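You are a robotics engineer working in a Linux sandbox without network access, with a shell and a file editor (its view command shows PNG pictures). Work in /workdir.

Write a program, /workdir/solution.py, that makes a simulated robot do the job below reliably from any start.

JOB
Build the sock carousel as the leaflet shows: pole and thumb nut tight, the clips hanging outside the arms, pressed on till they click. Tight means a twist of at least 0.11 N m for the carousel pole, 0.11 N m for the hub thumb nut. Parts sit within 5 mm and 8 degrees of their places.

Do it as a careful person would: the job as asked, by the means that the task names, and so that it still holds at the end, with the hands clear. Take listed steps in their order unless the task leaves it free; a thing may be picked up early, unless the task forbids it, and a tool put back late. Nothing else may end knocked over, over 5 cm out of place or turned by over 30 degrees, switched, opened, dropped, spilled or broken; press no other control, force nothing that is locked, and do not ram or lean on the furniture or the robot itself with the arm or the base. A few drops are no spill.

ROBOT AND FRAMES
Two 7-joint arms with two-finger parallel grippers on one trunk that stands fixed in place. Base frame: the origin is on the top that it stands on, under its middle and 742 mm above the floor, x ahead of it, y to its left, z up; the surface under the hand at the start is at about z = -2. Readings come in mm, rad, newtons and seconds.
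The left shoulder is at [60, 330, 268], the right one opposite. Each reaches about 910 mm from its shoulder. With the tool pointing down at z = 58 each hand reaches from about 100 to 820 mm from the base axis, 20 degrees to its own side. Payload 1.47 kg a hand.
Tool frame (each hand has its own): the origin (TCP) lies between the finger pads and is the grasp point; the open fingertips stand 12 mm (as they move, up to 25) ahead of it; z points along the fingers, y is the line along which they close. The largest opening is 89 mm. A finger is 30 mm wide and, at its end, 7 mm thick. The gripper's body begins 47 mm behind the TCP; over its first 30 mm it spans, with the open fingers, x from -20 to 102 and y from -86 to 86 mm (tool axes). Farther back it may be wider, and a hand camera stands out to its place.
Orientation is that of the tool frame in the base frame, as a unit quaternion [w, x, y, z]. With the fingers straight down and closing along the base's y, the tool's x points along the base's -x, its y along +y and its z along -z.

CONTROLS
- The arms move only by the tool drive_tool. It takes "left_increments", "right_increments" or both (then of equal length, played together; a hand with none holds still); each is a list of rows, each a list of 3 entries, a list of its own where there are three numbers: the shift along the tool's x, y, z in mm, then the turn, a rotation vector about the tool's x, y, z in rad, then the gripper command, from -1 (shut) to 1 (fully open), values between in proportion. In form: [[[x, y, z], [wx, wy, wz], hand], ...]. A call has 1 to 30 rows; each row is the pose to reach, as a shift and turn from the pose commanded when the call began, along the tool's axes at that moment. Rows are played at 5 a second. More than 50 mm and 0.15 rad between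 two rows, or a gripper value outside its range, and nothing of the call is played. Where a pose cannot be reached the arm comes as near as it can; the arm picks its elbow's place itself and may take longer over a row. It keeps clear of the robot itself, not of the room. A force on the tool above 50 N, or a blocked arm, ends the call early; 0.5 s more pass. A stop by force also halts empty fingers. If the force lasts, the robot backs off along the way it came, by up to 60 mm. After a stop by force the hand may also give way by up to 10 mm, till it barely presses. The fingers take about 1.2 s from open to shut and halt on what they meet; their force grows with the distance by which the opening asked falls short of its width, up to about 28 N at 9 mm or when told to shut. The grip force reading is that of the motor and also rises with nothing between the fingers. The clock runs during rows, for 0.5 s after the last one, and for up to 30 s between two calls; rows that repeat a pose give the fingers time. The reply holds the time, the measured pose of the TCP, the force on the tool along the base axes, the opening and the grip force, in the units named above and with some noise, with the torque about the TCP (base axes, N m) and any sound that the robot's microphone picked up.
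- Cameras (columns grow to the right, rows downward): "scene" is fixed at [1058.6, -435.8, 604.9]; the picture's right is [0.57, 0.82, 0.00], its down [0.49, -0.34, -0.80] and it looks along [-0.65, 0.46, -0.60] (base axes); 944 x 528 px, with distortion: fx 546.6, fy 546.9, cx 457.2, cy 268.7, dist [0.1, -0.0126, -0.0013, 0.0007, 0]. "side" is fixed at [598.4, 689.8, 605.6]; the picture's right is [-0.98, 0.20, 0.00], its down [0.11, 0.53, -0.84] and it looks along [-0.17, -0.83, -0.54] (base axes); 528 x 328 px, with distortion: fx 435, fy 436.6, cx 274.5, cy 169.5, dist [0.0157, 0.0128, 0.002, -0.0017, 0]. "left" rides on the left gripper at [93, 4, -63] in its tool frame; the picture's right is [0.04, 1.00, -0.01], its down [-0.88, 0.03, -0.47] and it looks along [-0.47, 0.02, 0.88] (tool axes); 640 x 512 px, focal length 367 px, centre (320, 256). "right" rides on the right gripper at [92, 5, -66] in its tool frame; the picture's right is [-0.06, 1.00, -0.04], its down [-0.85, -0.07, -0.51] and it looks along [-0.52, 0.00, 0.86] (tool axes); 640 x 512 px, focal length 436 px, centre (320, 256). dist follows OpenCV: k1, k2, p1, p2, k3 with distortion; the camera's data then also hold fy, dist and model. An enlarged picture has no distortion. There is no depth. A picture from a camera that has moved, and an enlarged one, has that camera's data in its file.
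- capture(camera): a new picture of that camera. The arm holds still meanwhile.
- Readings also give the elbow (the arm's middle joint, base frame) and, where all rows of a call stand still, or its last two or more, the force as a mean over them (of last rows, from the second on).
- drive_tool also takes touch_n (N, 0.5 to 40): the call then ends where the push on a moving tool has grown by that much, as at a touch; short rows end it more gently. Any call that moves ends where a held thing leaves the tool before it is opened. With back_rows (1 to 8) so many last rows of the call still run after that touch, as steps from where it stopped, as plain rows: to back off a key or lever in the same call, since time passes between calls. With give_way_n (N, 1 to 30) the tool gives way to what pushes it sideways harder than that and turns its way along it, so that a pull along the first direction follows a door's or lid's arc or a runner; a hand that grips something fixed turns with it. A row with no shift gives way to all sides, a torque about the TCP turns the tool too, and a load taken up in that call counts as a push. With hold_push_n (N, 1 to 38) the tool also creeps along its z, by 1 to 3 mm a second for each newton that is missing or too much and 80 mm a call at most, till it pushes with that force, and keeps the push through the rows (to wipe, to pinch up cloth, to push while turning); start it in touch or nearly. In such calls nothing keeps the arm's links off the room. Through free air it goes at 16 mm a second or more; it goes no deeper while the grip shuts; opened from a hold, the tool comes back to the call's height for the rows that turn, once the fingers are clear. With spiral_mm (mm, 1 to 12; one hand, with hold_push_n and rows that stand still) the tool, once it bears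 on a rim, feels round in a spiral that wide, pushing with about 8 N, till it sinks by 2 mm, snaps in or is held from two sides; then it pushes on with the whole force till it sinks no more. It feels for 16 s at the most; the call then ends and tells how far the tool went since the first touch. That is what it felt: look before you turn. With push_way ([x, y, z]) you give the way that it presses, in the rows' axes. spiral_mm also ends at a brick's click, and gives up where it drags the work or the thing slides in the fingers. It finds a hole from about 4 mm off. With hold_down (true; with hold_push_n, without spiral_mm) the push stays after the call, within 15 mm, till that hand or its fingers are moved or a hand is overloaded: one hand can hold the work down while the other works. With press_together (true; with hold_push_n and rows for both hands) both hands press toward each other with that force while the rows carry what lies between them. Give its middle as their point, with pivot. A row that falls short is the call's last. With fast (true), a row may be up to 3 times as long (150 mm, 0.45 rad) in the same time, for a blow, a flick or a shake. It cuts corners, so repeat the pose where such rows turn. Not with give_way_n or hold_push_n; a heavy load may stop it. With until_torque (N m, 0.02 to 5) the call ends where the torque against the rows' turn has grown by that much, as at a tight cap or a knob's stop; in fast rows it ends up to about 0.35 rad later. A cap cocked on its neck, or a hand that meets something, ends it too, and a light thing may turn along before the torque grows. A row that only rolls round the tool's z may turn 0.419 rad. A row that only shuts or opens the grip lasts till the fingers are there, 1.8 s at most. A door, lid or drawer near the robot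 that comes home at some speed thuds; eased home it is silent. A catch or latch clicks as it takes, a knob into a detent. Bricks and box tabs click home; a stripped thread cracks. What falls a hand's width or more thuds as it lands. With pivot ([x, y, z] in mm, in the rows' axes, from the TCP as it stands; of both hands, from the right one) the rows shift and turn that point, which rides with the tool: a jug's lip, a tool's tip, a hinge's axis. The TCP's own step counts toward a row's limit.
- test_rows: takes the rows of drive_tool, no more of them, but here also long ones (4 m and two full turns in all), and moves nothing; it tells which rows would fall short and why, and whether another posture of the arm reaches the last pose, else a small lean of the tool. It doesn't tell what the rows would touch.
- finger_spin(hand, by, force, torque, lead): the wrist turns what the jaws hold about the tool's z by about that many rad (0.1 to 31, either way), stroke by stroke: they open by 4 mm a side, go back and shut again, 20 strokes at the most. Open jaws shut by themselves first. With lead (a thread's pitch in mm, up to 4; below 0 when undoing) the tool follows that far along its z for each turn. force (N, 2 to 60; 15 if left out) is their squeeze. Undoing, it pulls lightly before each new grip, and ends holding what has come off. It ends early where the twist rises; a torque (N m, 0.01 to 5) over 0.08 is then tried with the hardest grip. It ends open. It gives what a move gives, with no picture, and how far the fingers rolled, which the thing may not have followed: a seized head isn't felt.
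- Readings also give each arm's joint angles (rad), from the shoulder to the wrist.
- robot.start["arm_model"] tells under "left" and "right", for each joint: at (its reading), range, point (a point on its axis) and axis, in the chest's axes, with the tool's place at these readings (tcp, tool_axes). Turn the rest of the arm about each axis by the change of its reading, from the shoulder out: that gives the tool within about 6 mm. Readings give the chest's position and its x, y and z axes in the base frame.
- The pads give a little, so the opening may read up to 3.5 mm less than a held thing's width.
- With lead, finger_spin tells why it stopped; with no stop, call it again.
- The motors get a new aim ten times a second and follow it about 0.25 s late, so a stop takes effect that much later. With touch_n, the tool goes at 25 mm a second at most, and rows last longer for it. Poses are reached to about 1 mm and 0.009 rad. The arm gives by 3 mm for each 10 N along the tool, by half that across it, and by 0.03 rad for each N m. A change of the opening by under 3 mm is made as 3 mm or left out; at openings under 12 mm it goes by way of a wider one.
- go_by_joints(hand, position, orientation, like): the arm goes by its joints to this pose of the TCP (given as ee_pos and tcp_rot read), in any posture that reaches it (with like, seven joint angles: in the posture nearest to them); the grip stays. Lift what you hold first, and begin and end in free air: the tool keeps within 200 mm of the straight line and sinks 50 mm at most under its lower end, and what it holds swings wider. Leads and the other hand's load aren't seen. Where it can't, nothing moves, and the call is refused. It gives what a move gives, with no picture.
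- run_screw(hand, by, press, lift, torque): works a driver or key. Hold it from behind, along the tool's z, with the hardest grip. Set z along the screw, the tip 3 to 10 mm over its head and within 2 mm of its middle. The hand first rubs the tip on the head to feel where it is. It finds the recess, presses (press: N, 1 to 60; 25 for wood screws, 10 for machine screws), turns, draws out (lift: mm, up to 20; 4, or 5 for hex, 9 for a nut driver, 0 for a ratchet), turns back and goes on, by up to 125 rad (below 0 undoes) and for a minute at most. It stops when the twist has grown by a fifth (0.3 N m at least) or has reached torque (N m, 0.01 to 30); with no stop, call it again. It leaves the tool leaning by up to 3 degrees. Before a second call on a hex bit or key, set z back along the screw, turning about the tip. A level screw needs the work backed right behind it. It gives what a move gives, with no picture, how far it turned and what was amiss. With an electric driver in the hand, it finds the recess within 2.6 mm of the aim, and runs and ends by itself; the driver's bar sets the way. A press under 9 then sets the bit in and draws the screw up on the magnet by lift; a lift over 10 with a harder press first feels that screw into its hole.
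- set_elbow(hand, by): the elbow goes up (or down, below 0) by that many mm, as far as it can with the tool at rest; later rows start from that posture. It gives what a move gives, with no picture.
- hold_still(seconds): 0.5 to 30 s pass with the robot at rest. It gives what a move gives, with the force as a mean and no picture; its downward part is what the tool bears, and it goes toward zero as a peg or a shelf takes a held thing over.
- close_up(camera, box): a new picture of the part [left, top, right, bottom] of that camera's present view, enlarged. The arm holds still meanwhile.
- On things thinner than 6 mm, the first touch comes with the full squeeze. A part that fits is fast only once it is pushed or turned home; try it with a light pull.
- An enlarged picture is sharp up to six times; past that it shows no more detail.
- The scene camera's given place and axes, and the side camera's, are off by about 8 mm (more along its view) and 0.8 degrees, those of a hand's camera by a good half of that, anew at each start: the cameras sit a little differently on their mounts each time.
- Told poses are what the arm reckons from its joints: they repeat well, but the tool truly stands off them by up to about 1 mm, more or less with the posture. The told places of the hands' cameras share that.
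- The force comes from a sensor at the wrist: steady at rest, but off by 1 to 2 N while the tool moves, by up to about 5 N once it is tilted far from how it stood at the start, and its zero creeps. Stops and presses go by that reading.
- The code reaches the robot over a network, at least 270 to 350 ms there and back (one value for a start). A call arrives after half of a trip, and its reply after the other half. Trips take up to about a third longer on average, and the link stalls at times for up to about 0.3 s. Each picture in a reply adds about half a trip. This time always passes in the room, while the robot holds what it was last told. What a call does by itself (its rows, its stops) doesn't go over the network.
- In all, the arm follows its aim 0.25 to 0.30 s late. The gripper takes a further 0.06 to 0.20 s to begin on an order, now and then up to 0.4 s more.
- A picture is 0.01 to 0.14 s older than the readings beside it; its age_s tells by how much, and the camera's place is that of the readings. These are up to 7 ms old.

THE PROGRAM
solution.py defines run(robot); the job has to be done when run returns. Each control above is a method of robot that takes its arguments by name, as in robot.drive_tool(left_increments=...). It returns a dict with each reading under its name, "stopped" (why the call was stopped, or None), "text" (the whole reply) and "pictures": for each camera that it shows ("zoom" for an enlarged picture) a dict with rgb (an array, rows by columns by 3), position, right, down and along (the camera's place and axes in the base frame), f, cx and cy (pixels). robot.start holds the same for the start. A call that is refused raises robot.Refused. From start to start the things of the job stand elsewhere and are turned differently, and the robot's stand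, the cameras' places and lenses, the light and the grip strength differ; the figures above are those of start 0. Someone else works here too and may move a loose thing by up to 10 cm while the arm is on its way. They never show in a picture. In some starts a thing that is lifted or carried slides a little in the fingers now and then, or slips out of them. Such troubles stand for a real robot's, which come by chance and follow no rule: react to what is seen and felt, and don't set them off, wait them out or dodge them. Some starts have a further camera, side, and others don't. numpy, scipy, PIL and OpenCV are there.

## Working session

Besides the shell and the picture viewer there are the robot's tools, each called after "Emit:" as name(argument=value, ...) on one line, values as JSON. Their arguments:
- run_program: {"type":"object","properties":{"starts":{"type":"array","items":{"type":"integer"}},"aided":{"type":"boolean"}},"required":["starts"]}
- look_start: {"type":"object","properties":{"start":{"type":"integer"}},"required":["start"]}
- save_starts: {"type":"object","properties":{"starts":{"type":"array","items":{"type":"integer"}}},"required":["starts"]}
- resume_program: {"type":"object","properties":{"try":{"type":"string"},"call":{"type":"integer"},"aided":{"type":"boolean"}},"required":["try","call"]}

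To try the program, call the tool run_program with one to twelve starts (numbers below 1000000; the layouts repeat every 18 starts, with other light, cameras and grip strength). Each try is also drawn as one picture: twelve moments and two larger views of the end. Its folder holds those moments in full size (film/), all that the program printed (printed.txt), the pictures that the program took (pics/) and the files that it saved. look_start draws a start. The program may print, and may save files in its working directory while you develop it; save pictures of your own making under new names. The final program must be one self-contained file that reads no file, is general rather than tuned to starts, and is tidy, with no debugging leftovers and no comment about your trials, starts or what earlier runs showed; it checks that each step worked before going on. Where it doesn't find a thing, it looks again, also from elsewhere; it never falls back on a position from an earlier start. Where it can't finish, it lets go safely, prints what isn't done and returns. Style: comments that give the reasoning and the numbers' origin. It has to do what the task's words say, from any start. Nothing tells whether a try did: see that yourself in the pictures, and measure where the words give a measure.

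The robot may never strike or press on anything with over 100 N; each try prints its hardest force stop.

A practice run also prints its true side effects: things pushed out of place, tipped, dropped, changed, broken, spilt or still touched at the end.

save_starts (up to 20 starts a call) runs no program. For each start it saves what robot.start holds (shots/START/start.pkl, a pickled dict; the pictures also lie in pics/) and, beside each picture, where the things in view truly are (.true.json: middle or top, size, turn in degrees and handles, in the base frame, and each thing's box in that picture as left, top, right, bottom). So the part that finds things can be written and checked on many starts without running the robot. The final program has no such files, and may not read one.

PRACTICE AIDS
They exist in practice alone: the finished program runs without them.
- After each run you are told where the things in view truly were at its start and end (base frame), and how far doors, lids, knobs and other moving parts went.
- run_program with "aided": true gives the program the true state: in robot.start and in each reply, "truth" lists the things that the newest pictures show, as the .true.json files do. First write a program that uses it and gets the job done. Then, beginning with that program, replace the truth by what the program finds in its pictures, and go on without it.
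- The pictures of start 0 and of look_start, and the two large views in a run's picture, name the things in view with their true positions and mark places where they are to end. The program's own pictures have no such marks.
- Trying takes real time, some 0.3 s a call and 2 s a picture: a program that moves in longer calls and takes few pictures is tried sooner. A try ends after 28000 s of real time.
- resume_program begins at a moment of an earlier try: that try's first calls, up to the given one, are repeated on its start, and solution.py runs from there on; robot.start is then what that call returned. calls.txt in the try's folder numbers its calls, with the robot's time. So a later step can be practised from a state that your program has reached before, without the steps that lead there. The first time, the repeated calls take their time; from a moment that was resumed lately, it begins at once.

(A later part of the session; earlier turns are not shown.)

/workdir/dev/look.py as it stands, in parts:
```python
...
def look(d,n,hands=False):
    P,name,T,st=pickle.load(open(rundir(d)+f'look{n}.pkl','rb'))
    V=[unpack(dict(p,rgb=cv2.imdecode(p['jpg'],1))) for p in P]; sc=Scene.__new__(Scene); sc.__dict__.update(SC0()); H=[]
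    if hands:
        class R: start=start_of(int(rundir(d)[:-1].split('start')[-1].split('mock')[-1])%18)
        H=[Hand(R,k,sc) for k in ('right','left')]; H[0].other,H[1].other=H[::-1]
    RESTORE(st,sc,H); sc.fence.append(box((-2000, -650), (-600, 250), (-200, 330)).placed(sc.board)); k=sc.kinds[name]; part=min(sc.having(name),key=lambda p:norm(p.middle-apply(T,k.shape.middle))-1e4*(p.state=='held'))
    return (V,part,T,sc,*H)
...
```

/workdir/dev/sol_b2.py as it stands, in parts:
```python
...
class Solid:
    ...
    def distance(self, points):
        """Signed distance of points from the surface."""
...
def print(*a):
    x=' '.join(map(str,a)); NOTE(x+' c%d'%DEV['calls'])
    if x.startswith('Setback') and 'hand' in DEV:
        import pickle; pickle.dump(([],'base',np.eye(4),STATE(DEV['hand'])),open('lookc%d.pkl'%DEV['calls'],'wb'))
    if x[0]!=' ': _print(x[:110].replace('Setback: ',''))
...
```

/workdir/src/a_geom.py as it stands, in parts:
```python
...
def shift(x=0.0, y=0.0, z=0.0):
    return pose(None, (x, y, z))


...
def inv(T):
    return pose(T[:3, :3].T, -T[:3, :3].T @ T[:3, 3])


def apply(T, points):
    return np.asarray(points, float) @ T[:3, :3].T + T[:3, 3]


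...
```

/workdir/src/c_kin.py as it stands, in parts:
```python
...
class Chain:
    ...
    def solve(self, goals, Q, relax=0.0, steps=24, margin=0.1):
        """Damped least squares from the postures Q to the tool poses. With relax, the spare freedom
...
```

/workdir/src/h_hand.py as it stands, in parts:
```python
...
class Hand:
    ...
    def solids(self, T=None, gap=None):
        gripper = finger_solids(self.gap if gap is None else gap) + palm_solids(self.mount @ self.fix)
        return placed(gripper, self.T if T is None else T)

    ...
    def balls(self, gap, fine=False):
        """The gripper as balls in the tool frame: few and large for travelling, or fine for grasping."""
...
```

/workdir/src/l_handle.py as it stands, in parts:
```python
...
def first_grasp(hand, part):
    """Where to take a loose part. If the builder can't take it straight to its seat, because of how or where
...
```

```bash
cd /workdir && awk '/== done hub/{n++} n>=1' runs/037_start135/log.txt | awk '/== done arm t 1483/{exit} {print}' | grep -v -E "watcher|swing|refit|carried|still there|  hold" | awk '/^    \./{printf "%s%s%s%s;", $2,$3" ",$4" ",$5; d=1; next} {if(d)print ""; d=0; print}' | cut -c1-420
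```

```text
== done hub t 459 real 1184
inspect arm 3 0.84 moved 0.49 0.01 [257.1 -70.2 4.8] up 0.99 #16 c224 E[ 0.1 -0.2 -0.2] 9/9 yaw-96
seize arm right cost 1.15 grasp [21.6 0.0 26.5] [-0.3 0.0 -1.0] [1.0 0.0 -0.3] w 11.3 tool z [-0.1 -0.4 -0.9]
  shut [-0.1 0.3 -0.5] gap 11.5 [0.2 -0.2 0.5]
  held 0.74 [-0.1 -0.1 -0.1] 0.02 #17 c232 E[-0.5 -0.1 -0.7] 9/9 yaw-96
put arm 0.28 tool z [0.2 -0.2 -1.0] q [0.3 -0.1 0.0 2.2 -0.3 0.9 -2.1]
  turn 2.00 4.92
  held 0.76 [0.1 0.0 -0.2] 0.45 #18 c237 E[-0.3 -0.4 -0.4] 1/1 yaw-96
  turn -2.00 4.92
  held 0.74 [-0.1 -0.1 -0.3] 0.29 #19 c240 E[-0.4  0.2 -0.7] 0/1 yaw-96
16.9[0.0 0.0 0.0];13.6[0.4 0.4 0.0];11.9[-0.6 0.7 2.8];10.5[-1.5 0.3 5.2];10.1[-1.3 1.0 7.3];9.03[-0.4 0.0 7.7];8.43[-1.7 0.2 8.9];8.03[-1.5 -0.1 10.3];
  try (0 0) H 8.53 of 15.1 [-1.5 -0.1 10.3] at [0.8 -0.7]
1.53[-1.5 -0.1 10.3];0.63[-2.7 -0.3 12.5];-0.07[-2.0 -0.9 14.2];
  set arm H 6.93 [-2.0 -0.9 14.2] 
18.9[0.0 0.0 0.0];15.4[0.7 0.2 -0.2];14.5[0.3 0.1 2.5];14.4[-1.8 -0.5 6.0];14.3[-2.6 0.0 10.6];14.0[-2.2 -0.4 13.6];12.0[-3.1 -0.8 15.5];7.92[-0.4 -0.3 13.5];7.52[-2.6 0.2 17.5];7.42[-4.2 -0.3 22.3];7.32[-3.8 -0.7 24.3];7.22[-2.7 -0.4 27.8];7.22[-4.8 -0.6 32.7];7.12[-4.6 -0.2 37.1];7.32[-3.2 -0.5 37.8];7.22[-1.9 0.2 40.2];
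  pressed arm H -0.78 [-1.9 0.2 40.2] 
  turn 0.00 46.5
  seat arm fast 0.82 H 0.02 aside 0.61 angle 1.00 #20 c281 E[ 0.4  0.2 -0.7] 2/2 yaw-98
== done arm t 557 real 1371
inspect arm 3 0.84 moved 0.24 0.00 [366.4 -368.4 10.1] up 1.00 #22 c289 E[-0.6 -0.4  0.1] 2/2 yaw-98
seize arm right cost 1.25 grasp [15.8 0.0 27.2] [0.0 0.0 -1.0] [-1.0 0.0 -0.0] w 11.3 tool z [0.0 -0.0 -1.0]
  shut [-0.1 -0.6 -0.3] gap 11.2 [0.1 -0.5 0.4]
  held 0.74 [0.1 0.3 0.1] 0.06 #23 c298 E[0.5 0.2 0.4] 3/2 yaw-98
put arm 0.45 tool z [-0.0 -0.0 -1.0] q [0.1 0.2 -0.0 1.8 0.0 1.2 -2.4]
  turn 0.00 46.7
  held 0.68 [-1.1 -0.7 2.5] 2.37 #24 c303 E[ 1.2 -1.2 -1. ] 2/4 yaw-98
  turn 0.00 31.8
  held 0.64 [-0.1 -0.2 -0.3] 0.35 #25 c306 E[ 0.8 -0.8 -0.9] 0/2 yaw-98
16.9[0.0 0.0 0.0];13.4[0.3 0.1 0.4];10.9[0.1 -0.2 1.6];10.9[-0.6 -0.6 5.2];10.9[-0.6 -0.8 9.3];
  try (0 0) H 11.4 of 15.1 [-0.6 -0.8 9.3] at [-0.5 -0.1]
4.37[-0.6 -0.8 9.3];4.37[-1.8 -1.1 13.5];4.27[-2.0 -0.4 15.0];4.37[-1.4 -0.1 17.6];
  set arm H 11.4 [-1.4 -0.1 17.6] 
23.5[0.0 0.0 0.0];20.7[0.1 0.1 1.5];20.4[0.6 -0.6 4.3];20.0[0.8 -0.6 8.2];19.3[2.0 -2.1 10.5];17.1[3.6 -3.0 11.0];16.2[3.9 -3.3 13.9];11.0[3.4 -2.9 11.4];9.52[5.0 -2.8 11.6];4.92[3.7 -2.3 10.0];4.72[-0.4 -1.9 14.9];4.62[-3.0 -2.3 19.6];4.62[-2.4 -1.8 23.4];4.52[-3.5 -1.1 27.6];4.62[-3.2 -1.5 31.9];4.52[-2.2 -1.1 35.6];4.52[-3.4 -1.1 38.3];
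  pressed arm H -3.48 [-3.4 -1.1 38.3] 
  turn 2.00 9.45
  seat arm fast 0.19 H 14.4 aside 0.37 angle 1.24 #26 c346 E[ 24.1 -17.2  55.6] 1/89 yaw-96
Setback: the arm is not on its seat. c346
  turn 0.00 88.8
inspect arm 3 0.84 moved 0.67 0.02 [312.1 -155.3 25.3] up 1.00 #28 c461 E[ 0.1 -0.3  0.3] 1/0 yaw-96
seize arm right cost 1.24 grasp [22.0 0.0 27.9] [-0.3 0.0 -1.0] [1.0 0.0 -0.3] w 11.3 tool z [-0.3 -0.0 -1.0]
  shut [0.0 -0.9 -0.4] gap 11.5 [0.0 0.0 0.6]
  held 0.78 [0.2 -0.3 0.2] 0.07 #29 c469 E[ 0.5  0.5 -0. ] 0/0 yaw-96
put arm 0.34 tool z [0.0 0.3 -1.0] q [-0.1 0.1 0.0 2.0 0.3 1.1 1.5]
  turn 0.00 71.9
  held 0.79 [-0.4 0.1 0.2] 0.42 #30 c474 E[ 0.4 -0.4 -0.5] 0/0 yaw-96
  turn 0.00 71.4
  held 0.72 [0.2 0.2 -0.2] 0.17 #31 c477 E[ 0.3 -1.  -0.7] 1/0 yaw-96
15.4[0.0 0.0 0.0];13.7[-0.3 -0.1 -0.2];13.0[-0.9 -0.9 3.4];10.00[-0.6 -0.9 4.0];8.40[-0.8 -0.8 5.8];7.00[-1.0 -0.7 7.5];6.30[-1.6 -0.8 8.0];5.90[-0.3 -0.9 8.1];4.60[-0.3 -0.9 8.9];3.40[-0.3 -0.4 8.7];1.70[-1.5 -0.4 8.5];0.70[0.0 0.5 8.8];-0.00[-0.5 -0.5 8.7];
  try (0 0) H 0.50 of 15.1 [-0.5 -0.5 8.7] at [1.1 0.2]
-6.50[-0.5 -0.5 8.7];
  set arm H 0.50 [-0.5 -0.5 8.7] 
12.8[0.0 0.0 0.0];9.68[0.2 0.1 0.4];7.98[0.0 -0.2 2.7];7.88[-0.4 -0.4 6.0];7.68[-1.7 -1.0 10.3];7.58[-2.2 -0.3 14.3];7.58[-4.5 -0.3 18.9];7.58[-2.8 -1.2 22.3];7.48[-4.0 -0.6 26.6];7.38[-4.5 -1.1 30.7];7.58[-3.3 -0.5 34.3];7.48[-2.3 -0.8 36.3];7.48[-3.1 -1.0 37.8];7.38[-2.1 -0.1 39.4];
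  pressed arm H -0.62 [-2.1 -0.1 39.4] 
  turn 0.00 91.2
  seat arm fast 0.84 H -0.39 aside 0.61 angle 1.45 #32 c519 E[-0.3 -0.4 -0.5] 1/1 yaw-95
== done arm t 1022 real 2283
inspect arm 3 0.86 moved 0.56 0.03 [318.3 -187.6 24.9] up 1.00 #34 c528 E[ 0.3  0.4 -0.1] 0/0 yaw-95
seize arm right cost 1.53 grasp [40.5 0.0 26.5] [0.3 0.0 -1.0] [-1.0 0.0 -0.3] w 11.3 tool z [-0.3 -0.0 -1.0]
  shut [-0.0 0.1 0.1] gap 11.2 [-0.3 -0.1 0.6]
  held 0.51 [0.1 -0.3 0.1] 0.03 #35 c536 E[-0.9  0.7 -0.5] 0/0 yaw-95
put arm 0.20 tool z [0.2 -0.1 -1.0] q [0.1 0.1 -0.0 2.0 -0.2 0.9 -2.3]
  turn 0.00 51.9
  held 0.65 [0.1 -0.1 0.6] 0.58 #36 c541 E[ 0.6 -1.  -1.5] 1/0 yaw-95
  turn 0.00 39.9
  held 0.64 [0.2 0.2 0.0] 0.34 #37 c544 E[ 0.5 -1.1 -1.3] 0/1 yaw-95
19.9[0.0 0.0 0.0];19.6[-0.5 0.4 3.6];19.1[0.1 -0.3 6.9];18.0[0.0 -1.1 7.8];16.3[0.5 -0.4 7.0];15.4[1.1 -1.6 6.6];13.0[0.3 -0.2 6.5];11.4[1.4 -0.5 5.9];8.85[1.3 -0.8 5.4];6.45[2.1 -0.6 5.2];3.35[0.6 -0.6 4.7];0.45[0.5 0.0 4.1];-2.55[0.9 -0.4 4.6];
  try (0 0) H -2.05 of 15.1 [0.9 -0.4 4.6] at [-3.1 -1.2]
-9.05[0.9 -0.4 4.6];
  set arm H -2.05 [0.9 -0.4 4.6] 
  HEARD thud c560
  HEARD thud, thud c561
12.0[0.0 0.0 0.0];8.44[-0.5 0.3 0.0];6.14[-0.4 0.0 0.6];5.84[-1.1 0.2 4.3];5.84[-1.3 0.2 8.2];5.74[-3.5 0.2 13.0];5.64[-3.8 -0.5 16.5];5.64[-3.7 -0.8 20.5];5.64[-1.4 -0.2 22.5];5.64[-3.6 -0.2 26.8];5.54[-3.5 -0.8 30.6];5.54[-2.9 -0.1 34.4];5.54[-5.3 -0.3 38.9];
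  pressed arm H -2.46 [-5.3 -0.3 38.9] 
  turn 4.00 73.5
  seat arm fast 0.20 H 15.7 aside 0.51 angle 2.33 #38 c585 E[51.9 29.4 15.2] 1/0 yaw-90
Setback: the arm is not on its seat. c585
  turn 0.00 86.2
inspect arm 3 0.83 moved 1.72 0.04 [313.9 -231.0 24.7] up 1.00 #40 c701 E[-0.1  0.  -0.3] 1/0 yaw-90
seize arm right cost 1.34 grasp [24.2 0.0 25.6] [-0.4 0.0 -0.9] [0.9 0.0 -0.4] w 11.3 tool z [-0.4 -0.0 -0.9]
  shut [-0.1 0.3 0.3] gap 11.5 [-0.8 0.1 0.4]
  held 0.66 [0.0 0.1 0.0] 0.02 #41 c710 E[-0.3 -0.2 -0.9] 1/1 yaw-90
put arm 0.40 tool z [-0.3 -0.2 -0.9] q [0.2 0.6 0.0 1.2 -0.1 1.7 -0.3]
  turn 0.00 61.8
  held 0.69 [-0.4 -0.1 -0.9] 0.42 #42 c714 E[ 0.5 -0.6 -0.2] 1/1 yaw-90
  turn 0.00 58.6
  held 0.71 [-0.2 0.0 0.1] 0.59 #43 c717 E[-0.  -0.2 -0.6] 1/0 yaw-90
16.9[0.0 0.0 0.0];13.7[0.0 -0.5 0.2];12.3[-0.1 -0.2 2.4];11.0[0.1 -0.1 4.6];9.08[0.0 -0.5 7.0];8.58[-1.0 -0.6 8.1];8.08[0.0 0.4 9.4];
  try (0 0) H 8.58 of 15.1 [0.0 0.4 9.4] at [0.0 -0.6]
1.58[0.0 0.4 9.4];0.18[-0.3 -0.6 11.6];-2.32[-0.2 0.1 13.0];
  set arm H 4.68 [-0.2 0.1 13.0] 
16.2[0.0 0.0 0.0];13.1[0.0 -0.1 0.5];12.4[-0.3 0.1 3.9];12.3[-1.1 -0.7 7.8];12.2[-2.4 -0.1 11.7];10.6[-1.6 0.0 13.1];8.33[-1.4 -0.2 13.9];7.93[-2.6 -0.4 18.2];7.93[-3.0 -1.1 22.7];7.93[-4.5 -0.1 27.0];7.93[-3.8 -0.2 29.2];7.93[-3.0 0.1 33.9];7.93[-2.4 -0.5 35.9];7.93[-3.6 -0.7 39.1];
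  pressed arm H -0.07 [-3.6 -0.7 39.1] 
  turn 0.00 8.68
  seat arm fast 0.86 H 0.06 aside 0.28 angle 1.33 #44 c755 E[ 0.1  0.3 -0.5] 1/2 yaw-90
```

```bash
cd /workdir && awk '/== done clip t 2052/{n++} n>=1' runs/037_start123/log.txt | grep -v -E "^    \.|refit|turn|watcher|swing|eased" | cut -c1-170 | head -110
```

```text
== done clip t 2052 real 4615
inspect clip 3 0.71 moved 0.84 0.03 [661.5 -176.8 33.0] up 1.00 #92 c1113 E[-0.5  1.2 -1. ] 2/2 yaw-81
seize clip right cost 2.13 grasp [7.9 15.6 30.0] [-0.0 -0.3 -1.0] [-0.0 1.0 -0.3] w 29.8 tool z [-0.3 -0.0 -1.0]
  still there 0.75 114 [-0.0 -0.0 0.2]
  STOP drive_tool stopped in row 2 (right hand): the force on the tool changed by as much as was asked; the commanded pose now lies on the row's line, as far along as the
  shut [4.1 -4.4 36.9] gap 40.0 [3.6 -1.2 -2.0]
Setback: the fingers did not get the clip. c1120
base 0.81 [536.2 -132.2 3.3]
inspect clip 3 0.72 moved 0.32 0.01 [661.3 -176.8 33.3] up 1.00 #93 c1150 E[-0.7  1.2 -0.7] 2/2 yaw-50
seize clip right cost 1.77 grasp [4.0 0.0 29.0] [0.0 0.0 -1.0] [1.0 0.0 0.0] w 13.9 tool z [-0.0 0.0 -1.0]
  still there 0.80 112 [-0.1 -0.3 0.4]
  shut [-0.2 -0.3 -0.6] gap 14.0 [-0.5 -0.6 -0.4]
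  carried in [128.0 -45.4 133.8]
  hold clip 1 0 0.62 33 [-0.3 -0.5 -0.3] 0.08 slid 0.64 26 [-2.5 -0.5 1.3] 0.65
  held 0.62 [-0.3 -0.5 -0.3] 0.08 #94 c1159 E[-0.4  1.3 -1.3] 2/2 yaw-50
put clip 0.40 tool z [-0.0 0.0 -1.0] q [0.2 -0.1 -0.0 2.0 0.0 1.2 2.1]
  hold clip 1 0 0.40 53 [0.0 0.6 0.0] 0.07 slid 0.53 39 [2.1 0.7 0.1] 16.5
  held 0.39 [0.1 0.7 0.1] 0.18 #95 c1164 E[ 2.7  9.2 -6.8] 1/26 yaw-50
  hold clip 1 0 0.35 55 [-0.1 -0.7 -0.2] 0.14 slid 0.48 52 [2.9 -0.5 -4.0] 8.69
  held 0.35 [-0.2 -0.8 -0.2] 0.21 #96 c1167 E[  3.9  13.5 -16.6] 0/51 yaw-50
  try (0 0) H -1.42 of 6.95 [0.0 0.4 -0.4] at [0.3 -0.6]
  on clip H -8.12 [-3.5 -3.7 24.6] 
  tug [0.6 0.5 0.8]
Setback: the clip is not on its pin. c1186
set down clip right [202.2 -12.8 67.6]
inspect clip 3 0.66 moved 45.3 2.14 [238.1 -13.8 -1.1] up 0.02 #97 c1206 E[ 0.1  0.2 -1.1] 89/89 yaw-50
seize clip right cost 3.17 grasp [7.9 -22.8 25.0] [0.0 1.0 -0.3] [-0.0 0.3 1.0] w 29.8 tool z [0.2 0.1 -1.0]
  still there 0.76 124 [0.2 0.2 0.1]
  shut [0.2 0.4 0.0] gap 29.6 [-1.4 -0.6 -0.2]
  carried in [-287.3 203.0 79.0]
  hold clip 1 0 0.66 33 [-0.0 0.2 0.0] 0.06 slid 0.67 33 [-0.0 0.2 0.0] 0.20
  held 0.66 [-0.0 0.2 0.0] 0.06 #98 c1214 E[-0.2 -0.1 -0.9] 89/89 yaw-50
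put clip 0.59 tool z [0.9 -0.3 -0.3] q [0.8 0.2 0.0 2.7 1.3 -1.2 -0.3]
  hold clip 1 0 0.24 100 [0.2 -0.2 0.2] 0.01 slid 0.48 44 [4.1 -0.4 5.5] 24.0
  held 0.24 [0.3 -0.2 0.3] 0.03 #99 c1219 E[ 2.2  4.4 -4.7] 2/12 yaw-48
  hold clip 2 1 0.15 200 [-0.1 -0.0 -0.2] 0.16 slid 0.21 151 [7.9 -0.4 1.7] 24.9
  held 0.14 [-0.2 0.0 -0.2] 0.18 #100 c1222 E[-13.4   9.2 -16.9] 2/48 yaw-28
  try (0 0) H -1.83 of 6.95 [0.0 0.1 -0.1] at [-0.4 -0.4]
  on clip H -8.23 [-5.6 -3.4 20.9] 
  tug [0.5 -0.2 0.3]
Setback: the clip is not on its pin. c1238
  REFUSED go_by_joints it found no way there; nothing moved
  REFUSED go_by_joints it found no way there; nothing moved
  hold clip 1 0 0.15 105 [0.0 0.0 0.0] 0.01 slid 0.40 57 [-0.8 -0.1 7.4] 31.7
  held 0.15 [0.0 0.0 0.0] 0.01 #101 c1248 E[-21.3   4.8   8.3] 69/22 yaw-29
put clip 0.82 tool z [1.0 0.1 -0.3] q [0.3 0.0 0.0 2.9 0.3 -1.1 -0.1]
  hold clip 2 1 0.18 201 [-0.1 -0.2 -0.3] 0.49 slid 0.25 173 [-0.8 -0.4 -2.8] 1.98
  held 0.18 [-0.2 -0.2 -0.5] 0.79 #102 c1251 E[-16.4   4.5 -18.1] 1/50 yaw-29
  hold clip 2 1 0.28 183 [-0.3 0.1 -0.2] 0.22 slid 0.37 158 [-0.2 0.3 -1.0] 2.65
  held 0.29 [-0.5 0.1 -0.3] 0.36 #103 c1254 E[ 0.9  1.1 11.1] 0/0 yaw-29
  try (0 0) H 5.93 of 6.95 [-0.6 -0.6 4.6] at [0.1 1.1]
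  hold clip 2 1 0.25 191 [0.0 0.1 -0.0] 0.19 slid 0.29 169 [-0.2 0.4 -2.3] 7.69
  held 0.24 [0.0 0.2 -0.0] 0.31 #104 c1266 E[ 4.4  1.3 11.9] 0/0 yaw-30
  try (0 0) H 6.34 of 6.95 [-0.2 -0.9 4.7] at [-0.4 0.9]
  try (1 0) H 6.34 of 6.95 [-0.1 -1.0 4.8] at [0.8 0.8]
  try (-1 0) H 6.34 of 6.95 [-0.1 -1.7 4.6] at [-1.0 1.0]
  hold clip 2 1 0.25 190 [0.0 0.3 -0.2] 0.07 slid 0.32 164 [-0.5 0.4 -1.9] 7.46
  held 0.27 [-0.0 0.5 -0.4] 0.25 #105 c1291 E[ 4.   0.6 11.7] 0/0 yaw-29
  try (0 0) H 6.20 of 6.95 [-0.3 -0.7 4.6] at [0.3 0.7]
  try (0 1) H 6.50 of 6.95 [-0.5 -1.2 4.2] at [0.2 1.3]
  try (0 -1) H 6.00 of 6.95 [0.1 -0.8 5.3] at [-0.4 0.1]
  hold clip 2 1 0.26 178 [-0.0 0.1 -0.2] 0.10 slid 0.31 166 [-0.3 0.2 -2.4] 6.70
  held 0.25 [0.0 0.0 -0.2] 0.11 #106 c1315 E[ 4.1  1.3 12.3] 0/0 yaw-29
  try (1 1) H 6.15 of 6.95 [-0.4 -0.4 5.2] at [0.8 1.1]
  try (-1 -1) H 5.95 of 6.95 [-0.3 -0.8 5.1] at [-0.7 -0.2]
  try (1 -1) H 6.55 of 6.95 [-0.4 -0.8 4.2] at [0.6 -0.5]
  try (-1 1) H 6.05 of 6.95 [0.0 -0.5 4.9] at [-1.0 1.3]
  hold clip 2 1 0.24 193 [-0.0 0.2 -0.4] 0.23 slid 0.32 156 [4.1 0.4 -4.1] 10.0
  held 0.24 [-0.1 0.2 -0.5] 0.34 #107 c1346 E[ 4.7  0.8 12. ] 0/0 yaw-29
  try (2 0) H 6.10 of 6.95 [-0.8 -0.7 4.9] at [1.5 0.6]
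  try (-2 0) H 5.70 of 6.95 [0.0 -0.7 5.3] at [-1.9 0.7]
  try (3 0) H 6.20 of 6.95 [0.6 -0.9 4.5] at [2.6 0.4]
  try (-3 0) H 6.10 of 6.95 [0.4 -1.8 4.1] at [-2.6 0.5]
  hold clip 2 1 0.20 202 [0.3 0.3 0.2] 0.77 slid 0.35 140 [-3.7 -0.3 -4.5] 2.06
  held 0.21 [0.4 0.4 0.2] 1.08 #108 c1377 E[ 4.2  1.1 12.5] 1/0 yaw-29
  try (0 2) H 6.98 of 6.95 [-1.0 -0.6 4.4] at [-0.2 1.8]
  try (0 -2) H 6.78 of 6.95 [-0.2 -0.5 4.2] at [0.4 -1.4]
  try (2 1) H 6.58 of 6.95 [-0.1 -0.3 5.0] at [1.2 0.8]
  try (-2 -1) H 6.18 of 6.95 [-0.2 -0.5 4.4] at [-2.2 -0.5]
  try (2 -1) H 6.78 of 6.95 [0.1 -0.5 4.4] at [1.4 -0.2]
  try (-2 1) H 6.38 of 6.95 [-0.4 -0.3 5.0] at [-2.1 1.3]
Setback: the clip does not find its way on. c1419
set down clip right [192.7 25.9 26.7]
  STOP drive_tool stopped in row 6 (right hand): the force on the tool changed by as much as was asked; the commanded pose now lies on the row's line, as far along as the
inspect clip 3 0.60 moved 53.0 0.12 [174.9 17.3 -0.9] up 0.02 #109 c1441 E[-0.1  0.3 -0.9] 89/89 yaw-30
seize clip left cost 3.84 grasp [15.7 -24.7 -27.5] [0.0 1.0 0.3] [0.0 0.3 -1.0] w 12.7 tool z [-0.1 0.3 -1.0]
  shut [0.6 0.4 -0.1] gap 12.8 [0.4 0.6 1.2]
  carried in [-293.7 237.9 80.1]
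inspect clip 3 0.80 moved 1.55 0.04 [291.6 14.6 253.6] up 0.34 #110 c1457 E[-0.4  0.6 -0.4] 70/70 yaw-30
  meeting 2.39 0.04
seize clip right cost 2.40 grasp [7.9 -12.6 28.3] [0.0 0.5 -0.9] [-0.0 -0.9 -0.5] w 29.8 tool z [-0.0 0.6 -0.8]
  still there 0.75 121 [0.2 -0.2 -0.0]
  shut [-0.1 -0.0 0.3] gap 29.6 [-1.3 -2.6 1.1]
  hold clip 1 0 0.68 38 [0.0 -0.1 0.0] 0.04 slid 0.69 36 [-0.2 -0.1 0.4] 0.97
  held 0.68 [0.0 -0.1 0.0] 0.04 #111 c1467 E[-0.4  0.4 -0.6] 70/70 yaw-30
put clip 0.35 tool z [0.5 0.0 -0.9] q [0.5 -0.3 -0.3 2.5 -0.4 0.5 -2.6]
  hold clip 2 1 0.30 190 [-0.2 -0.0 -0.4] 0.50 SLID 0.51 127 [-5.6 -0.3 -1.0] 2.90
  held 0.52 [-5.6 -0.2 -0.9] 3.27 #112 c1471 E[5.8 1.1 2.5] 5/3 yaw-26
Setback: the clip slipped out of the fingers. c1472
  HEARD thud c1473
adopted clip (-0.78 0.80 0.02)
  pressed clip H -3.50 [-3.9 -5.6 38.7] 
  seat clip fast 0.71 H 0.02 aside 0.39 angle 0.55 #113 c1502 E[-0.3  0.3 -0.9] 1/0 yaw2
== done clip t 2697 real 6364
  seat nut set 0.85 H 0.43 aside 0.23 angle 0.72 #114 c1508 E[-0.1  0.5 -1.2] 1/0 yaw2
  spin the twist at the wrist rose to the torque asked for [0.4 -0.3 0.2] dq -0.04 -0.00 0.04 0.00 -0.00 -0.00 q7 -1.35 -1.73
    twist 0.18 0.17 0.13 0.17 0.22 0.24 0.27 [0.4 0.0 8.1]
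  seat nut fast 0.82 H 0.28 aside 0.20 angle 0.28 #115 c1537 E[-0.   0.5 -1.5] 0/0 yaw-50
The carousel is built. c1537
```

```bash
cd /workdir && grep -A22 "shut \[4.1 -4.4" runs/037_start123/log.txt | cut -c1-150; grep "STOP" runs/037_start123/log.txt | head -1 | cut -c150-; for s in 128 133 136 138; do echo "== $s"; grep -B5 -A0 "did not get" runs/037_start$s/log.txt | grep -E "^inspect|^seize|shut|STOP|Setback" | sed 's/the force on the tool changed.*as the tool got//' | cut -c1-170; done
```

```text
  shut [4.1 -4.4 36.9] gap 40.0 [3.6 -1.2 -2.0]
Setback: the fingers did not get the clip. c1120
  refit [0.1 -0.1 0.1] [0.3 -0.2 -0.0] (0.07 0.06 0.06)
  turn -24.0 0.87
  refit [0.2 0.8 -0.1] [-0.8 -0.0 -0.3] (0.08 0.07 0.10)
base 0.81 [536.2 -132.2 3.3]
  refit [-0.1 -0.0 0.9] [-0.4 0.1 -0.0] (0.31 0.30 0.29)
  turn -28.0 0.29
  refit [0.1 0.2 0.0] [-0.2 -0.2 -1.1] (0.46 0.48 0.51)
  swing 0.44 2.09 [-0.3 5.2 -0.2]
  swing 0.76 -3.29 [-0.2 -5.2 0.5]
  swing 0.89 0.07 [0.0 -0.4 -0.2]
  swing 0.87 -0.10 [-0.0 -0.1 -0.2]
  swing 0.89 0.49 [0.0 0.7 0.4]
  swing 0.71 -3.93 [-0.3 -6.5 0.7]
inspect clip 3 0.72 moved 0.32 0.01 [661.3 -176.8 33.3] up 1.00 #93 c1150 E[-0.7  1.2 -0.7] 2/2 yaw-50
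seize clip right cost 1.77 grasp [4.0 0.0 29.0] [0.0 0.0 -1.0] [1.0 0.0 0.0] w 13.9 tool z [-0.0 0.0 -1.0]
  still there 0.80 112 [-0.1 -0.3 0.4]
  shut [-0.2 -0.3 -0.6] gap 14.0 [-0.5 -0.6 -0.4]
  carried in [128.0 -45.4 133.8]
  hold clip 1 0 0.62 33 [-0.3 -0.5 -0.3] 0.08 slid 0.64 26 [-2.5 -0.5 1.3] 0.65
  held 0.62 [-0.3 -0.5 -0.3] 0.08 #94 c1159 E[-0.4  1.3 -1.3] 2/2 yaw-50
put clip 0.40 tool z [-0.0 0.0 -1.0] q [0.2 -0.1 -0.0 2.0 0.0 1.2 2.1]
, as far along as the tool got [ 684. -179.  115.] [ 3.6 -1.2 -2. ] c1118
== 128
inspect arm 3 0.71 moved 0.22 0.02 [305.5 -294.2 15.5] up 0.06 #57 c600 E[ 0.5 -0.2  0.5] 86/90 yaw51
seize arm left cost 3.39 grasp [60.3 26.0 4.8] [0.3 -1.0 0.0] [1.0 0.3 -0.0] w 9.66 tool z [-0.1 -0.2 -1.0]
  STOP drive_tool stopped in row 6 (left hand):  [ 302. -310.   45.] [-0.4  1.2  1.6] c608
  shut [-0.8 -0.0 3.7] gap 17.8 [-0.4 1.2 1.6]
Setback: the fingers did not get the arm. c610
== 133
inspect clip 3 0.76 moved 0.62 0.01 [693.6 10.9 30.9] up 0.99 #66 c757 E[ 0.6  0.9 -0.1] 7/7 yaw90
seize clip right cost 2.10 grasp [7.7 -0.0 31.6] [0.0 0.0 -1.0] [-0.0 -1.0 -0.0] w 28.9 tool z [0.1 -0.0 -1.0]
  STOP drive_tool stopped in row 5 (right hand):  [687.  12.  82.] [-1.1  0.6  0.5] c762
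  shut [0.2 -0.2 4.5] gap 38.4 [-1.1 0.6 0.5]
Setback: the fingers did not get the clip. c764
inspect clip 3 0.80 moved 0.28 0.02 [686.5 -30.4 31.5] up 1.00 #67 c776 E[0.5 0.6 0.5] 3/3 yaw90
seize clip right cost 1.68 grasp [7.7 -0.0 30.1] [0.0 0.0 -1.0] [-0.0 -1.0 -0.0] w 28.9 tool z [0.1 -0.0 -1.0]
  STOP drive_tool stopped in row 6 (right hand):  [684. -30.  81.] [-0.5  0.6  0.4] c781
  shut [-0.4 0.6 4.1] gap 38.4 [-0.5 0.6 0.4]
Setback: the fingers did not get the clip. c783
inspect clip 3 0.77 moved 0.31 0.01 [686.4 -30.3 31.2] up 1.00 #68 c795 E[0.4 0.7 0.2] 3/3 yaw90
seize clip right cost 1.59 grasp [7.7 -0.0 31.6] [0.0 0.0 -1.0] [-0.0 1.0 0.0] w 28.9 tool z [0.1 -0.0 -1.0]
  STOP drive_tool stopped in row 5 (right hand):  [684. -30.  81.] [-0.1  0.6  0.2] c800
  shut [0.5 -0.1 2.9] gap 38.4 [-0.1 0.6 0.2]
Setback: the fingers did not get the clip. c802
== 136
inspect clip 3 0.80 moved 0.39 0.01 [651.6 -35.6 30.0] up 1.00 #96 c1017 E[-1.4  1.4  0. ] 6/6 yaw99
seize clip right cost 1.96 grasp [7.7 -0.0 31.6] [0.0 0.0 -1.0] [-0.0 1.0 0.0] w 28.7 tool z [0.1 -0.1 -1.0]
  STOP drive_tool stopped in row 6 (right hand):  [647. -33.  80.] [-0.3  0.4  1.1] c1022
  shut [0.4 0.5 3.5] gap 38.1 [-0.3 0.4 1.1]
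Setback: the fingers did not get the clip. c1024
== 138
inspect arm 3 0.80 moved 0.22 0.00 [176.0 -361.1 10.9] up -0.01 #59 c599 E[-0.  -0.1 -0.1] 90/90 yaw-175
seize arm right cost 5.18 grasp [0.0 26.7 -5.6] [-0.0 -0.9 -0.5] [-0.0 -0.5 0.9] w 7.58 tool z [-0.5 -0.1 -0.9]
  STOP drive_tool stopped in row 4 (right hand):  [ 188. -403.   46.] [ 0.4 -0.2 -0.8] c604
  shut [-0.5 -0.5 9.8] gap 16.8 [0.4 -0.2 -0.8]
Setback: the fingers did not get the arm. c606
inspect arm 3 0.79 moved 0.65 0.01 [176.4 -361.1 11.1] up -0.01 #62 c623 E[-0.6 -0.1  0.1] 90/90 yaw-175
seize arm right cost 5.59 grasp [0.0 26.7 -5.6] [-0.0 -0.9 -0.5] [-0.0 0.5 -0.9] w 7.58 tool z [-0.5 -0.2 -0.9]
  STOP drive_tool stopped in row 4 (right hand):  [ 188. -402.   46.] [ 0.6  0.  -0.6] c628
  shut [0.4 -0.4 9.5] gap 16.8 [0.6 0.0 -0.6]
Setback: the fingers did not get the arm. c630
```

```bash
cd /workdir && grep -B32 -A22 "nut is not on its seat" runs/037_start138/log.txt | grep -v -E "^    \.|watcher|swing|  hold" | cut -c1-170; for s in 131 132 137; do echo "== $s"; grep -B3 -A0 -E "no free way|not where it was" runs/037_start$s/log.txt | cut -c1-170; done; sed -n '/^def finger_solids/,/^LINK_BALLS/p' src/c_kin.py; sed -n '/^LINK_BALLS/,/^class/p' src/c_kin.py | head -30
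```

```text
put nut 0.20 tool z [0.3 -0.0 -1.0] q [-0.0 -0.3 0.0 2.3 -0.0 0.9 0.1]
  turn 8.00 3.47
  refit [0.0 -0.0 -0.0] [0.1 0.0 -0.0] (0.11 0.16 0.17)
  held 0.68 [-0.2 0.4 -0.2] 0.02 #84 c819 E[ 0.3 -0.4  0.4] 0/2 yaw-167
  turn 0.00 6.14
  refit [0.0 -0.0 -0.0] [0.1 0.0 -0.1] (0.11 0.15 0.16)
  held 0.66 [0.0 -0.4 0.0] 0.02 #85 c823 E[-0.3 -0.1  0.4] 0/2 yaw-167
  try (0 0) H 10.2 of 11.7 [-0.8 -1.3 4.0] at [0.1 -0.3]
  turn 0.00 6.14
  refit [0.0 -0.0 -0.0] [0.0 0.0 -0.0] (0.11 0.16 0.16)
  held 0.63 [-0.1 0.2 -0.1] 0.01 #86 c835 E[-0.3 -0.1  0.5] 0/2 yaw-167
  try (0 0) H 9.94 of 11.7 [-0.3 -0.6 3.4] at [0.4 -0.7]
  set nut H 9.94 [-0.3 -0.6 3.4] 
  turn 0.00 6.14
  refit [0.0 -0.2 -0.2] [-0.1 0.3 0.3] (0.19 0.13 0.17)
  turn 0.00 6.14
  refit [0.9 4.2 -0.3] [-0.2 0.6 0.3] (0.23 0.26 0.24)
base 0.85 [506.1 -335.6 5.6]
  turn 2.00 4.92
  refit [-0.1 0.1 0.9] [-0.5 -0.4 0.1] (0.64 0.67 0.67)
  seat nut set 0.20 H 0.78 aside 0.68 angle 0.66 #87 c863 E[ 8.9 11.8  3.6] 1/41 yaw-167
Setback: the nut is not on its seat. c863
  turn 0.00 6.14
  refit [-0.0 0.1 0.1] [-0.3 0.2 -0.0] (0.69 0.58 0.65)
  refit [0.0 -0.0 0.0] [0.0 -0.0 -0.0] (0.58)
  refit [-0.0 -0.0 0.0] [0.0 0.0 -0.0] (0.49)
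found nut 0.80 [497.2 -347.9 234.7] 0.77
inspect nut 3 0.83 moved 0.52 1.61 [496.9 -348.0 235.0] up 0.76 #90 c926 E[-0.1  0.   0. ] 40/41 yaw-167
seize nut right cost 1.35 grasp [4.9 0.0 27.4] [-0.3 0.0 -1.0] [1.0 0.0 -0.3] w 28.4 tool z [0.2 0.4 -0.9]
  still there 0.80 82 [0.3 -0.1 0.0]
  shut [-0.3 0.1 -0.6] gap 27.5 [0.5 0.1 -0.8]
  carried in [-10.6 101.3 328.1]
  held 0.69 [0.3 0.1 0.3] 0.03 #91 c935 E[-0.2 -0.3  0.4] 40/41 yaw-167
put nut 0.24 tool z [-0.3 0.0 -1.0] q [-0.0 0.1 -0.0 1.8 0.0 1.5 0.1]
  turn 0.00 6.14
  refit [-0.0 0.0 0.0] [0.2 -0.0 -0.2] (0.42 0.71 0.53)
  held 0.68 [0.1 -0.2 -0.2] 0.41 #92 c939 E[ 0.5  0.  -0.2] 0/1 yaw-167
  turn 0.00 6.14
  refit [-0.0 0.0 0.0] [0.2 0.0 -0.0] (0.51 0.72 0.54)
== 131
inspect arm 3 0.74 moved 0.47 0.03 [469.1 29.0 418.9] up 0.01 #25 c350 E[ 0.1  0.  -1.1] 89/90 yaw24
  meeting 0.84 0.03
seize arm right cost 2.12 grasp [15.7 0.0 27.1] [0.0 0.0 -1.0] [-1.0 0.0 -0.0] w 11.2 tool z [0.7 0.7 -0.0]
Setback: there is no free way for the arm. c353
--
inspect arm 3 0.71 moved 32.7 0.39 [503.5 2.5 385.4] up -0.78 #54 c683 E[-0.5  0.5  0.4] 141/141 yaw25
  meeting 17.2 0.46
inspect arm 3 0.37 moved 1.87 0.02 [408.0 28.8 402.8] up -0.67 #55 c691 E[ 9.   5.8 18.8] 132/126 yaw25
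Setback: the arm is not where it was. c691
== 132
  meeting 1.28 0.02
seize clip right cost 2.02 grasp [7.6 -0.0 28.5] [0.0 0.0 -1.0] [-0.0 -1.0 -0.0] w 28.4 tool z [0.8 0.6 0.0]
  REFUSED go_by_joints it found no way there; nothing moved
Setback: there is no free way for the arm. c875
== 137
seize arm right cost 2.51 grasp [31.8 0.0 23.9] [0.0 0.0 -1.0] [-1.0 0.0 -0.0] w 11.7 tool z [0.7 0.7 -0.0]
  REFUSED go_by_joints it found no way there; nothing moved
  REFUSED go_by_joints it found no way there; nothing moved
Setback: there is no free way for the arm. c596
def finger_solids(gap):
    tip, y = tip_reach(gap), gap / 2
    solids = []
    for side in (-1, 1):
        solids += [box(31, (side * y, side * (y + 7)), (tip - 40, tip), 1.5),
                   box(15, (side * (y + 6), side * (y + 12)), (tip - 40, tip - 8)),
                   box(31, (side * (y + 1), side * (y + 22)), (tip - 56, tip - 38)),
                   box(31, (side * (y + 10), side * (y + 36)), (tip - 72, tip - 46)),
                   box(16, (side * 20, side * (54 + 0.36 * gap)), (-92, tip - 60))]
    return solids


def palm_solids(camera):
    """The gripper's body and, round the given place of its lens, the camera with its bracket."""
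    return [box(52, 100, (-80, -47)), box(72, 98, (-135, -75)), box((-55, -30), 33, (-119, -80)),
            box(28, 28, (-28, 2)).placed(camera), box((10, 68), 12, (-28, -14)).placed(camera @ turn(EZ, np.pi / 2))]


class Chain:
    """One arm's kinematics, from the joint axes that the robot tells at the start."""

    def __init__(self, model, chest):
        self.lo, self.hi = np.array(model["range"]).T
        self.point, self.axis = apply(chest, model["point"]), unit(np.array(model["axis"]) @ chest[:3, :3].T)
        x, _, z = np.array(model["tool_axes"])
        self.tool = chest @ frame(model["tcp"], z, x)
        # Refer everything to the posture with all joints at zero.
        G = self.links(-np.array([model["at"]]))[0]
        self.point = np.array([apply(G[i], self.point[i]) for i in range(7)])
        self.axis = np.array([G[i, :3, :3] @ self.axis[i] for i in range(7)])
        self.tool = G[7] @ self.tool
        self.shoulder = self.point[0]

    def links(self, Q):
        """For postures (m, 7): how the stand and each of the seven links are displaced, (m, 8, 4, 4)."""
        K = np.cross(np.eye(3)[None], self.axis[:, None])
        R = np.eye(3) + np.sin(Q)[..., None, None] * K + (1 - np.cos(Q))[..., None, None] * (K @ K)
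        G = np.tile(np.eye(4), (len(Q), 8, 1, 1))
        G[:, 1:, :3, :3] = R
        G[:, 1:, :3, 3] = self.point - (R @ self.point[..., None])[..., 0]
        for i in range(2, 8):
            G[:, i] = G[:, i - 1] @ G[:, i]
        return G

    def tcp(self, Q):
        return self.links(np.atleast_2d(Q))[:, 7] @ self.tool

    def to_wrist(self, tools):
        """From the shoulder to the wrist, which lies 247 mm behind the TCP."""
        return tools[..., :3, 3] - 247 * tools[..., :3, 2] - self.shoulder

    def balls(self, Q):
        G = self.links(np.atleast_2d(Q))[:, LINK_BALLS[:, 0].astype(int)]
        out = np.empty(G.shape[:2] + (4,))
        out[..., :3] = (G[..., :3, :3] @ (LINK_BALLS[:, 1:4] + self.shoulder)[..., None])[..., 0] + G[..., :3, 3]
        out[..., 3] = LINK_BALLS[:, 4]
        return out

    def solve(self, goals, Q, relax=0.0, steps=24, margin=0.1):
        """Damped least squares from the postures Q to the tool poses. With relax, the spare freedom
        draws the elbow up. Returns the postures and which of them reach, off the joints' stops."""
        Q = np.array(Q, float)
        for step in range(steps):
            G = self.links(Q)
            T = G[:, 7] @ self.tool
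            # A length of 300 mm counts like one radian.
            error = np.hstack([(goals[..., :3, 3] - T[:, :3, 3]) / 300,
                               rotvec(goals[..., :3, :3] @ T[:, :3, :3].transpose(0, 2, 1))])
            if step == steps - 1 or (not relax and np.abs(error).max() < 2e-4):
                break
            axes = (G[:, :7, :3, :3] @ self.axis[..., None])[..., 0]
            points = (G[:, :7, :3, :3] @ self.point[..., None])[..., 0] + G[:, :7, :3, 3]
            Jt = np.concatenate([np.cross(axes, T[:, None, :3, 3] - points) / 300, axes], 2)
            J = Jt.transpose(0, 2, 1)
            wish = np.zeros_like(Q)
            if relax and step < steps - 6:
                wish = relax * (np.clip(Q, self.lo + 0.45, self.hi - 0.45) - Q) * 3
                wish[:, 2] -= relax * Q[:, 2]
            rest = error[..., None] - J @ wish[..., None]
            move = wish + (Jt @ np.linalg.solve(J @ Jt + 4e-4 * np.eye(6), rest))[..., 0]
            Q += move / np.maximum(np.abs(move).max(1, keepdims=True) / 0.6, 1)
            if relax:
                Q[:, ::2] = wrap(Q[:, ::2])
            Q[:, 1::2] = np.clip(Q[:, 1::2], self.lo[1::2], self.hi[1::2])
            # The elbow is straight at 0.4 rad; stay on the bent side of that.
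            Q[:, 3] = np.maximum(Q[:, 3], 0.62)
        inside = ((Q > self.lo + margin) & (Q < self.hi - margin)).all(1)
        return Q, inside & (np.abs(error).max(1) < 2e-3)

    def postures(self, goals):
        """For each of the tool poses: the postures that reach it, the most comfortable first."""
        goals = np.asarray(goals)
        seeds = np.array([(0, 0, 0, 1.7, 0, 1.3, 0), (0, 0, 0, 1.7, 1.5, 1.3, 0), (0, 0, 0, 1.7, -1.5, 1.3, 0),
                          (0, 0, 0, 1.7, 0, -0.8, 0), (0.9, 0, -0.9, 1.9, 0, 1.3, 0), (-0.9, 0, 0.9, 1.9, 0, 1.3, 0)])
        wrist = self.to_wrist(goals)
        Q = np.tile(seeds, (len(goals), 1, 1))
        Q[..., 0] += (np.arctan2(wrist[:, 1], wrist[:, 0]) * self.axis[0, 2])[:, None]
        Q, goal = Q.reshape(-1, 7), np.repeat(goals, len(seeds), 0)
        roll = self.tcp(Q)[:, :3, :3].transpose(0, 2, 1) @ goal[:, :3, :3]
        Q[:, 6] = np.arctan2(roll[:, 1, 0] - roll[:, 0, 1], roll[:, 0, 0] + roll[:, 1, 1]) * self.axis[6, 2]
        Q, good = self.solve(goal, Q, relax=0.15)
        found = []
        for some, ok in zip(Q.reshape(len(goals), -1, 7), good.reshape(len(goals), -1)):
            distinct = []
            for q in sorted(some[ok], key=self.strain):
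                if all(np.abs(q - other).max() > 0.25 for other in distinct):
                    distinct.append(q)
            found.append(distinct)
        return found

    def strain(self, q):
        """How poor a posture is: near a stop, elbow swung out, elbow or wrist nearly straight."""
        near_stop = np.maximum(0.5 - np.minimum(q - self.lo, self.hi - q), 0)
        return (8 * (near_stop ** 2).sum() + 0.3 * q[2] ** 2 + 0.05 * q[4] ** 2
                + 4 * max(1.0 - q[3], 0) ** 2 + 4 * max(0.45 - abs(q[5]), 0) ** 2)


LINK_BALLS = np.array([
    (0, 0, 0, -260, 50), (0, 0, 0, -215, 50), (0, 0, 0, -170, 50), (0, 0, 0, -125, 50),
    (1, 0, 0, -70, 54), (1, 0, 20, 0, 52), (1, 0, -45, 0, 54),
    (2, 0, -40, 65, 52), (2, 0, -15, 125, 54),
    (3, 0, 0, 185, 49), (3, 25, -15, 240, 54), (3, 52, -45, 293, 52), (4, 52, 25, 293, 48),
    (4, 15, 20, 350, 50), (4, -25, 5, 405, 50),
    (5, -25, 0, 460, 44), (5, -25, 0, 515, 44), (5, -25, 35, 575, 40), (5, -25, 45, 635, 42),
    (6, -30, -15, 635, 44), (6, -101, 0, 610, 44), (6, -101, 0, 665, 44), (7, -101, 0, 720, 43)], float)


# The robot itself stops a hand about 30 mm short of any link, and twice as far
# from the other arm's stand and shoulder, so for each other the links count as thicker.
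BERTH = np.array([0, 0, 0, 21.0])
WIDE_BERTH = BERTH + np.outer(LINK_BALLS[:, 0] <= 3, (0, 0, 0, 36))


def tip_reach(gap):
    """How far the fingertips stand ahead of the TCP. The fingers swing on 55 mm
    links: 12 mm when open, and the full 25 mm at an opening of 18 mm."""
    return np.sqrt(55.0 ** 2 - (gap / 2 - 9.0) ** 2) - 29.9


def finger_solids(gap):
    tip, y = tip_reach(gap), gap / 2
    solids = []
    for side in (-1, 1):
        solids += [box(31, (side * y, side * (y + 7)), (tip - 40, tip), 1.5),
                   box(15, (side * (y + 6), side * (y + 12)), (tip - 40, tip - 8)),
                   box(31, (side * (y + 1), side * (y + 22)), (tip - 56, tip - 38)),
                   box(31, (side * (y + 10), side * (y + 36)), (tip - 72, tip - 46)),
```

```bash
cd /workdir && grep -B9 "^put nut 0.20" runs/037_start138/log.txt | cut -c1-170 | grep -v watcher; cat > dev/t_g.py <<'E'
from look import *
np.set_printoptions(precision=1,suppress=True,linewidth=200)
for spec in sys.argv[1:]:
    d,n=spec.split(':')
    V,part,T,sc,hand,L=look(d,n,True); part.T=T
    st=first_grasp(hand,part); hand=st.hand
    print(spec,hand.name,st.cost,st.grasp.T[:3,3],st.tool[:3,2],'tool x',st.tool[:3,0],'at',st.tool[:3,3],'q',st.q)
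    built=[(p,s) for p in sc.built() for s in p.solids()]
    def report(tag,T,gap):
        (q,),_=hand.chain.solve(T,[st.q])
        res=[]
        for k,g in enumerate(hand.solids(T,gap)):
            b=g.balls(4)
            res+=[((s.distance(b[:,:3])-b[:,3]).min(),'grip%d'%k,p.kind.name,apply(inv(T),b[(s.distance(b[:,:3])-b[:,3]).argmin(),:3])) for p,s in built]
        for k,b in enumerate(hand.chain.balls(q)[0]):
            res+=[(s.distance(b[:3])-b[3],'link%d'%k,p.kind.name,apply(inv(T),s.T[:3,3])) for p,s in built]
        res.sort(key=lambda r:r[0]); seen=[]
        for r in res:
            if r[1] not in [x[1] for x in seen]: seen.append(r)
        print('  ',tag,' | '.join('%.1f %s %s %s'%r for r in seen[:3]))
    for back in (40,30,15,0): report('back%d'%back,st.tool@shift(z=-back),st.opening)
    for up in (30,60): report('up%d'%up,shift(z=up)@st.tool,st.grasp.width)
E
./py dev/t_g.py 123:92 138:82
```

```text
== done cover t 1446 real 3200
inspect nut 3 0.88 moved 0.16 0.04 [549.9 -235.2 12.1] up 1.00 #82 c804 E[-0.1 -0.2  0.1] 2/0 yaw-177
seize nut right cost 1.74 grasp [-3.3 0.0 31.6] [-0.3 0.0 -1.0] [-1.0 0.0 0.3] w 28.4 tool z [-0.1 -0.3 -1.0]
  still there 0.78 84 [0.1 -0.1 0.4]
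  shut [-0.2 0.4 -0.4] gap 28.1 [0.9 0.1 -0.1]
  carried in [35.0 110.3 90.4]
  hold nut 1 0 0.73 17 [0.3 -0.2 0.3] 0.01 slid 0.82 11 [-0.0 -0.3 0.3] 2.80
  held 0.73 [0.3 -0.2 0.3] 0.01 #83 c813 E[ 0.4 -0.3 -0.4] 2/0 yaw-178
put nut 0.20 tool z [0.3 -0.0 -1.0] q [-0.0 -0.3 0.0 2.3 -0.0 0.9 0.1]
123:92 right 2.126713702828933 [ 7.9 15.6 30. ] [-0.3 -0.  -1. ] tool x [ 0.9  0.2 -0.3] at [ 676.7 -174.7   78.5] q [ 0.2  1.   0.   0.9  0.   1.5 -0. ]
   back40 12.5 grip12 clip [-51.   12.5 -84. ] | 29.7 grip11 clip [-32.  15. -79.] | 35.6 grip10 clip [-22.   11.5 -51. ]
   back30 10.0 grip12 clip [-51.   12.5 -84. ] | 27.5 grip11 clip [-32.  15. -79.] | 35.6 grip10 clip [-22.   11.5 -61. ]
   back15 7.6 grip12 clip [-51.   12.5 -84. ] | 25.6 grip11 clip [-32.  15. -79.] | 35.6 grip10 clip [-22.   11.5 -76. ]
   back0 6.5 grip12 clip [-51.   12.5 -94.3] | 25.7 grip11 clip [-32.   15.  -90.6] | 32.2 link22 clip [ -88.3    8.8 -142.2]
   up30 2.5 grip12 clip [-51.   12.5 -84. ] | 19.8 grip11 clip [-32.  15. -79.] | 28.0 grip10 clip [-22.   11.5 -66. ]
   up60 2.3 grip12 clip [-51.   12.5 -84. ] | 19.5 grip11 clip [-32.  15. -79.] | 22.5 grip10 clip [-22.   17.2 -51. ]
138:82 right 1.7432191606093095 [-3.3  0.  31.6] [-0.1 -0.3 -1. ] tool x [-0.5 -0.8  0.3] at [ 548.2 -237.3   36.7] q [ 0.3  0.5 -0.   1.9 -0.3  0.9  2.5]
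   back40 18.2 grip14 arm [  51.6    6.5 -108.5] | 20.9 grip11 arm [  32.   -21.  -125.2] | 21.8 grip13 hub [104.5  -7.8 -76.7]
   back30 20.1 link22 arm [ 103.2  -14.9 -126.1] | 21.2 grip11 arm [  32.  -21. -131.] | 25.5 grip14 arm [  46.9    7.1 -111.4]
   back15 15.9 link22 arm [ 103.2  -14.9 -141.1] | 27.3 grip11 arm [  32.  -15. -131.] | 29.0 grip13 pole [104.5  -7.8 -76.7]
   back0 14.7 link22 arm [ 103.2  -14.9 -156.1] | 24.8 grip13 pole [104.5  -7.8 -76.7] | 30.3 grip0 base [ 12.  -22.2  20.7]
   up30 11.6 link22 arm [  94.8  -14.3 -127.3] | 13.2 grip11 arm [  32.  -15. -131.] | 20.4 grip13 hub [104.5  -7.8 -76.7]
   up60 2.5 grip13 arm [ 87.5  -5.8 -87. ] | 3.9 grip11 arm [  32.   -15.  -107.9] | 7.6 grip14 arm [ 75.2   3.7 -94.2]
```

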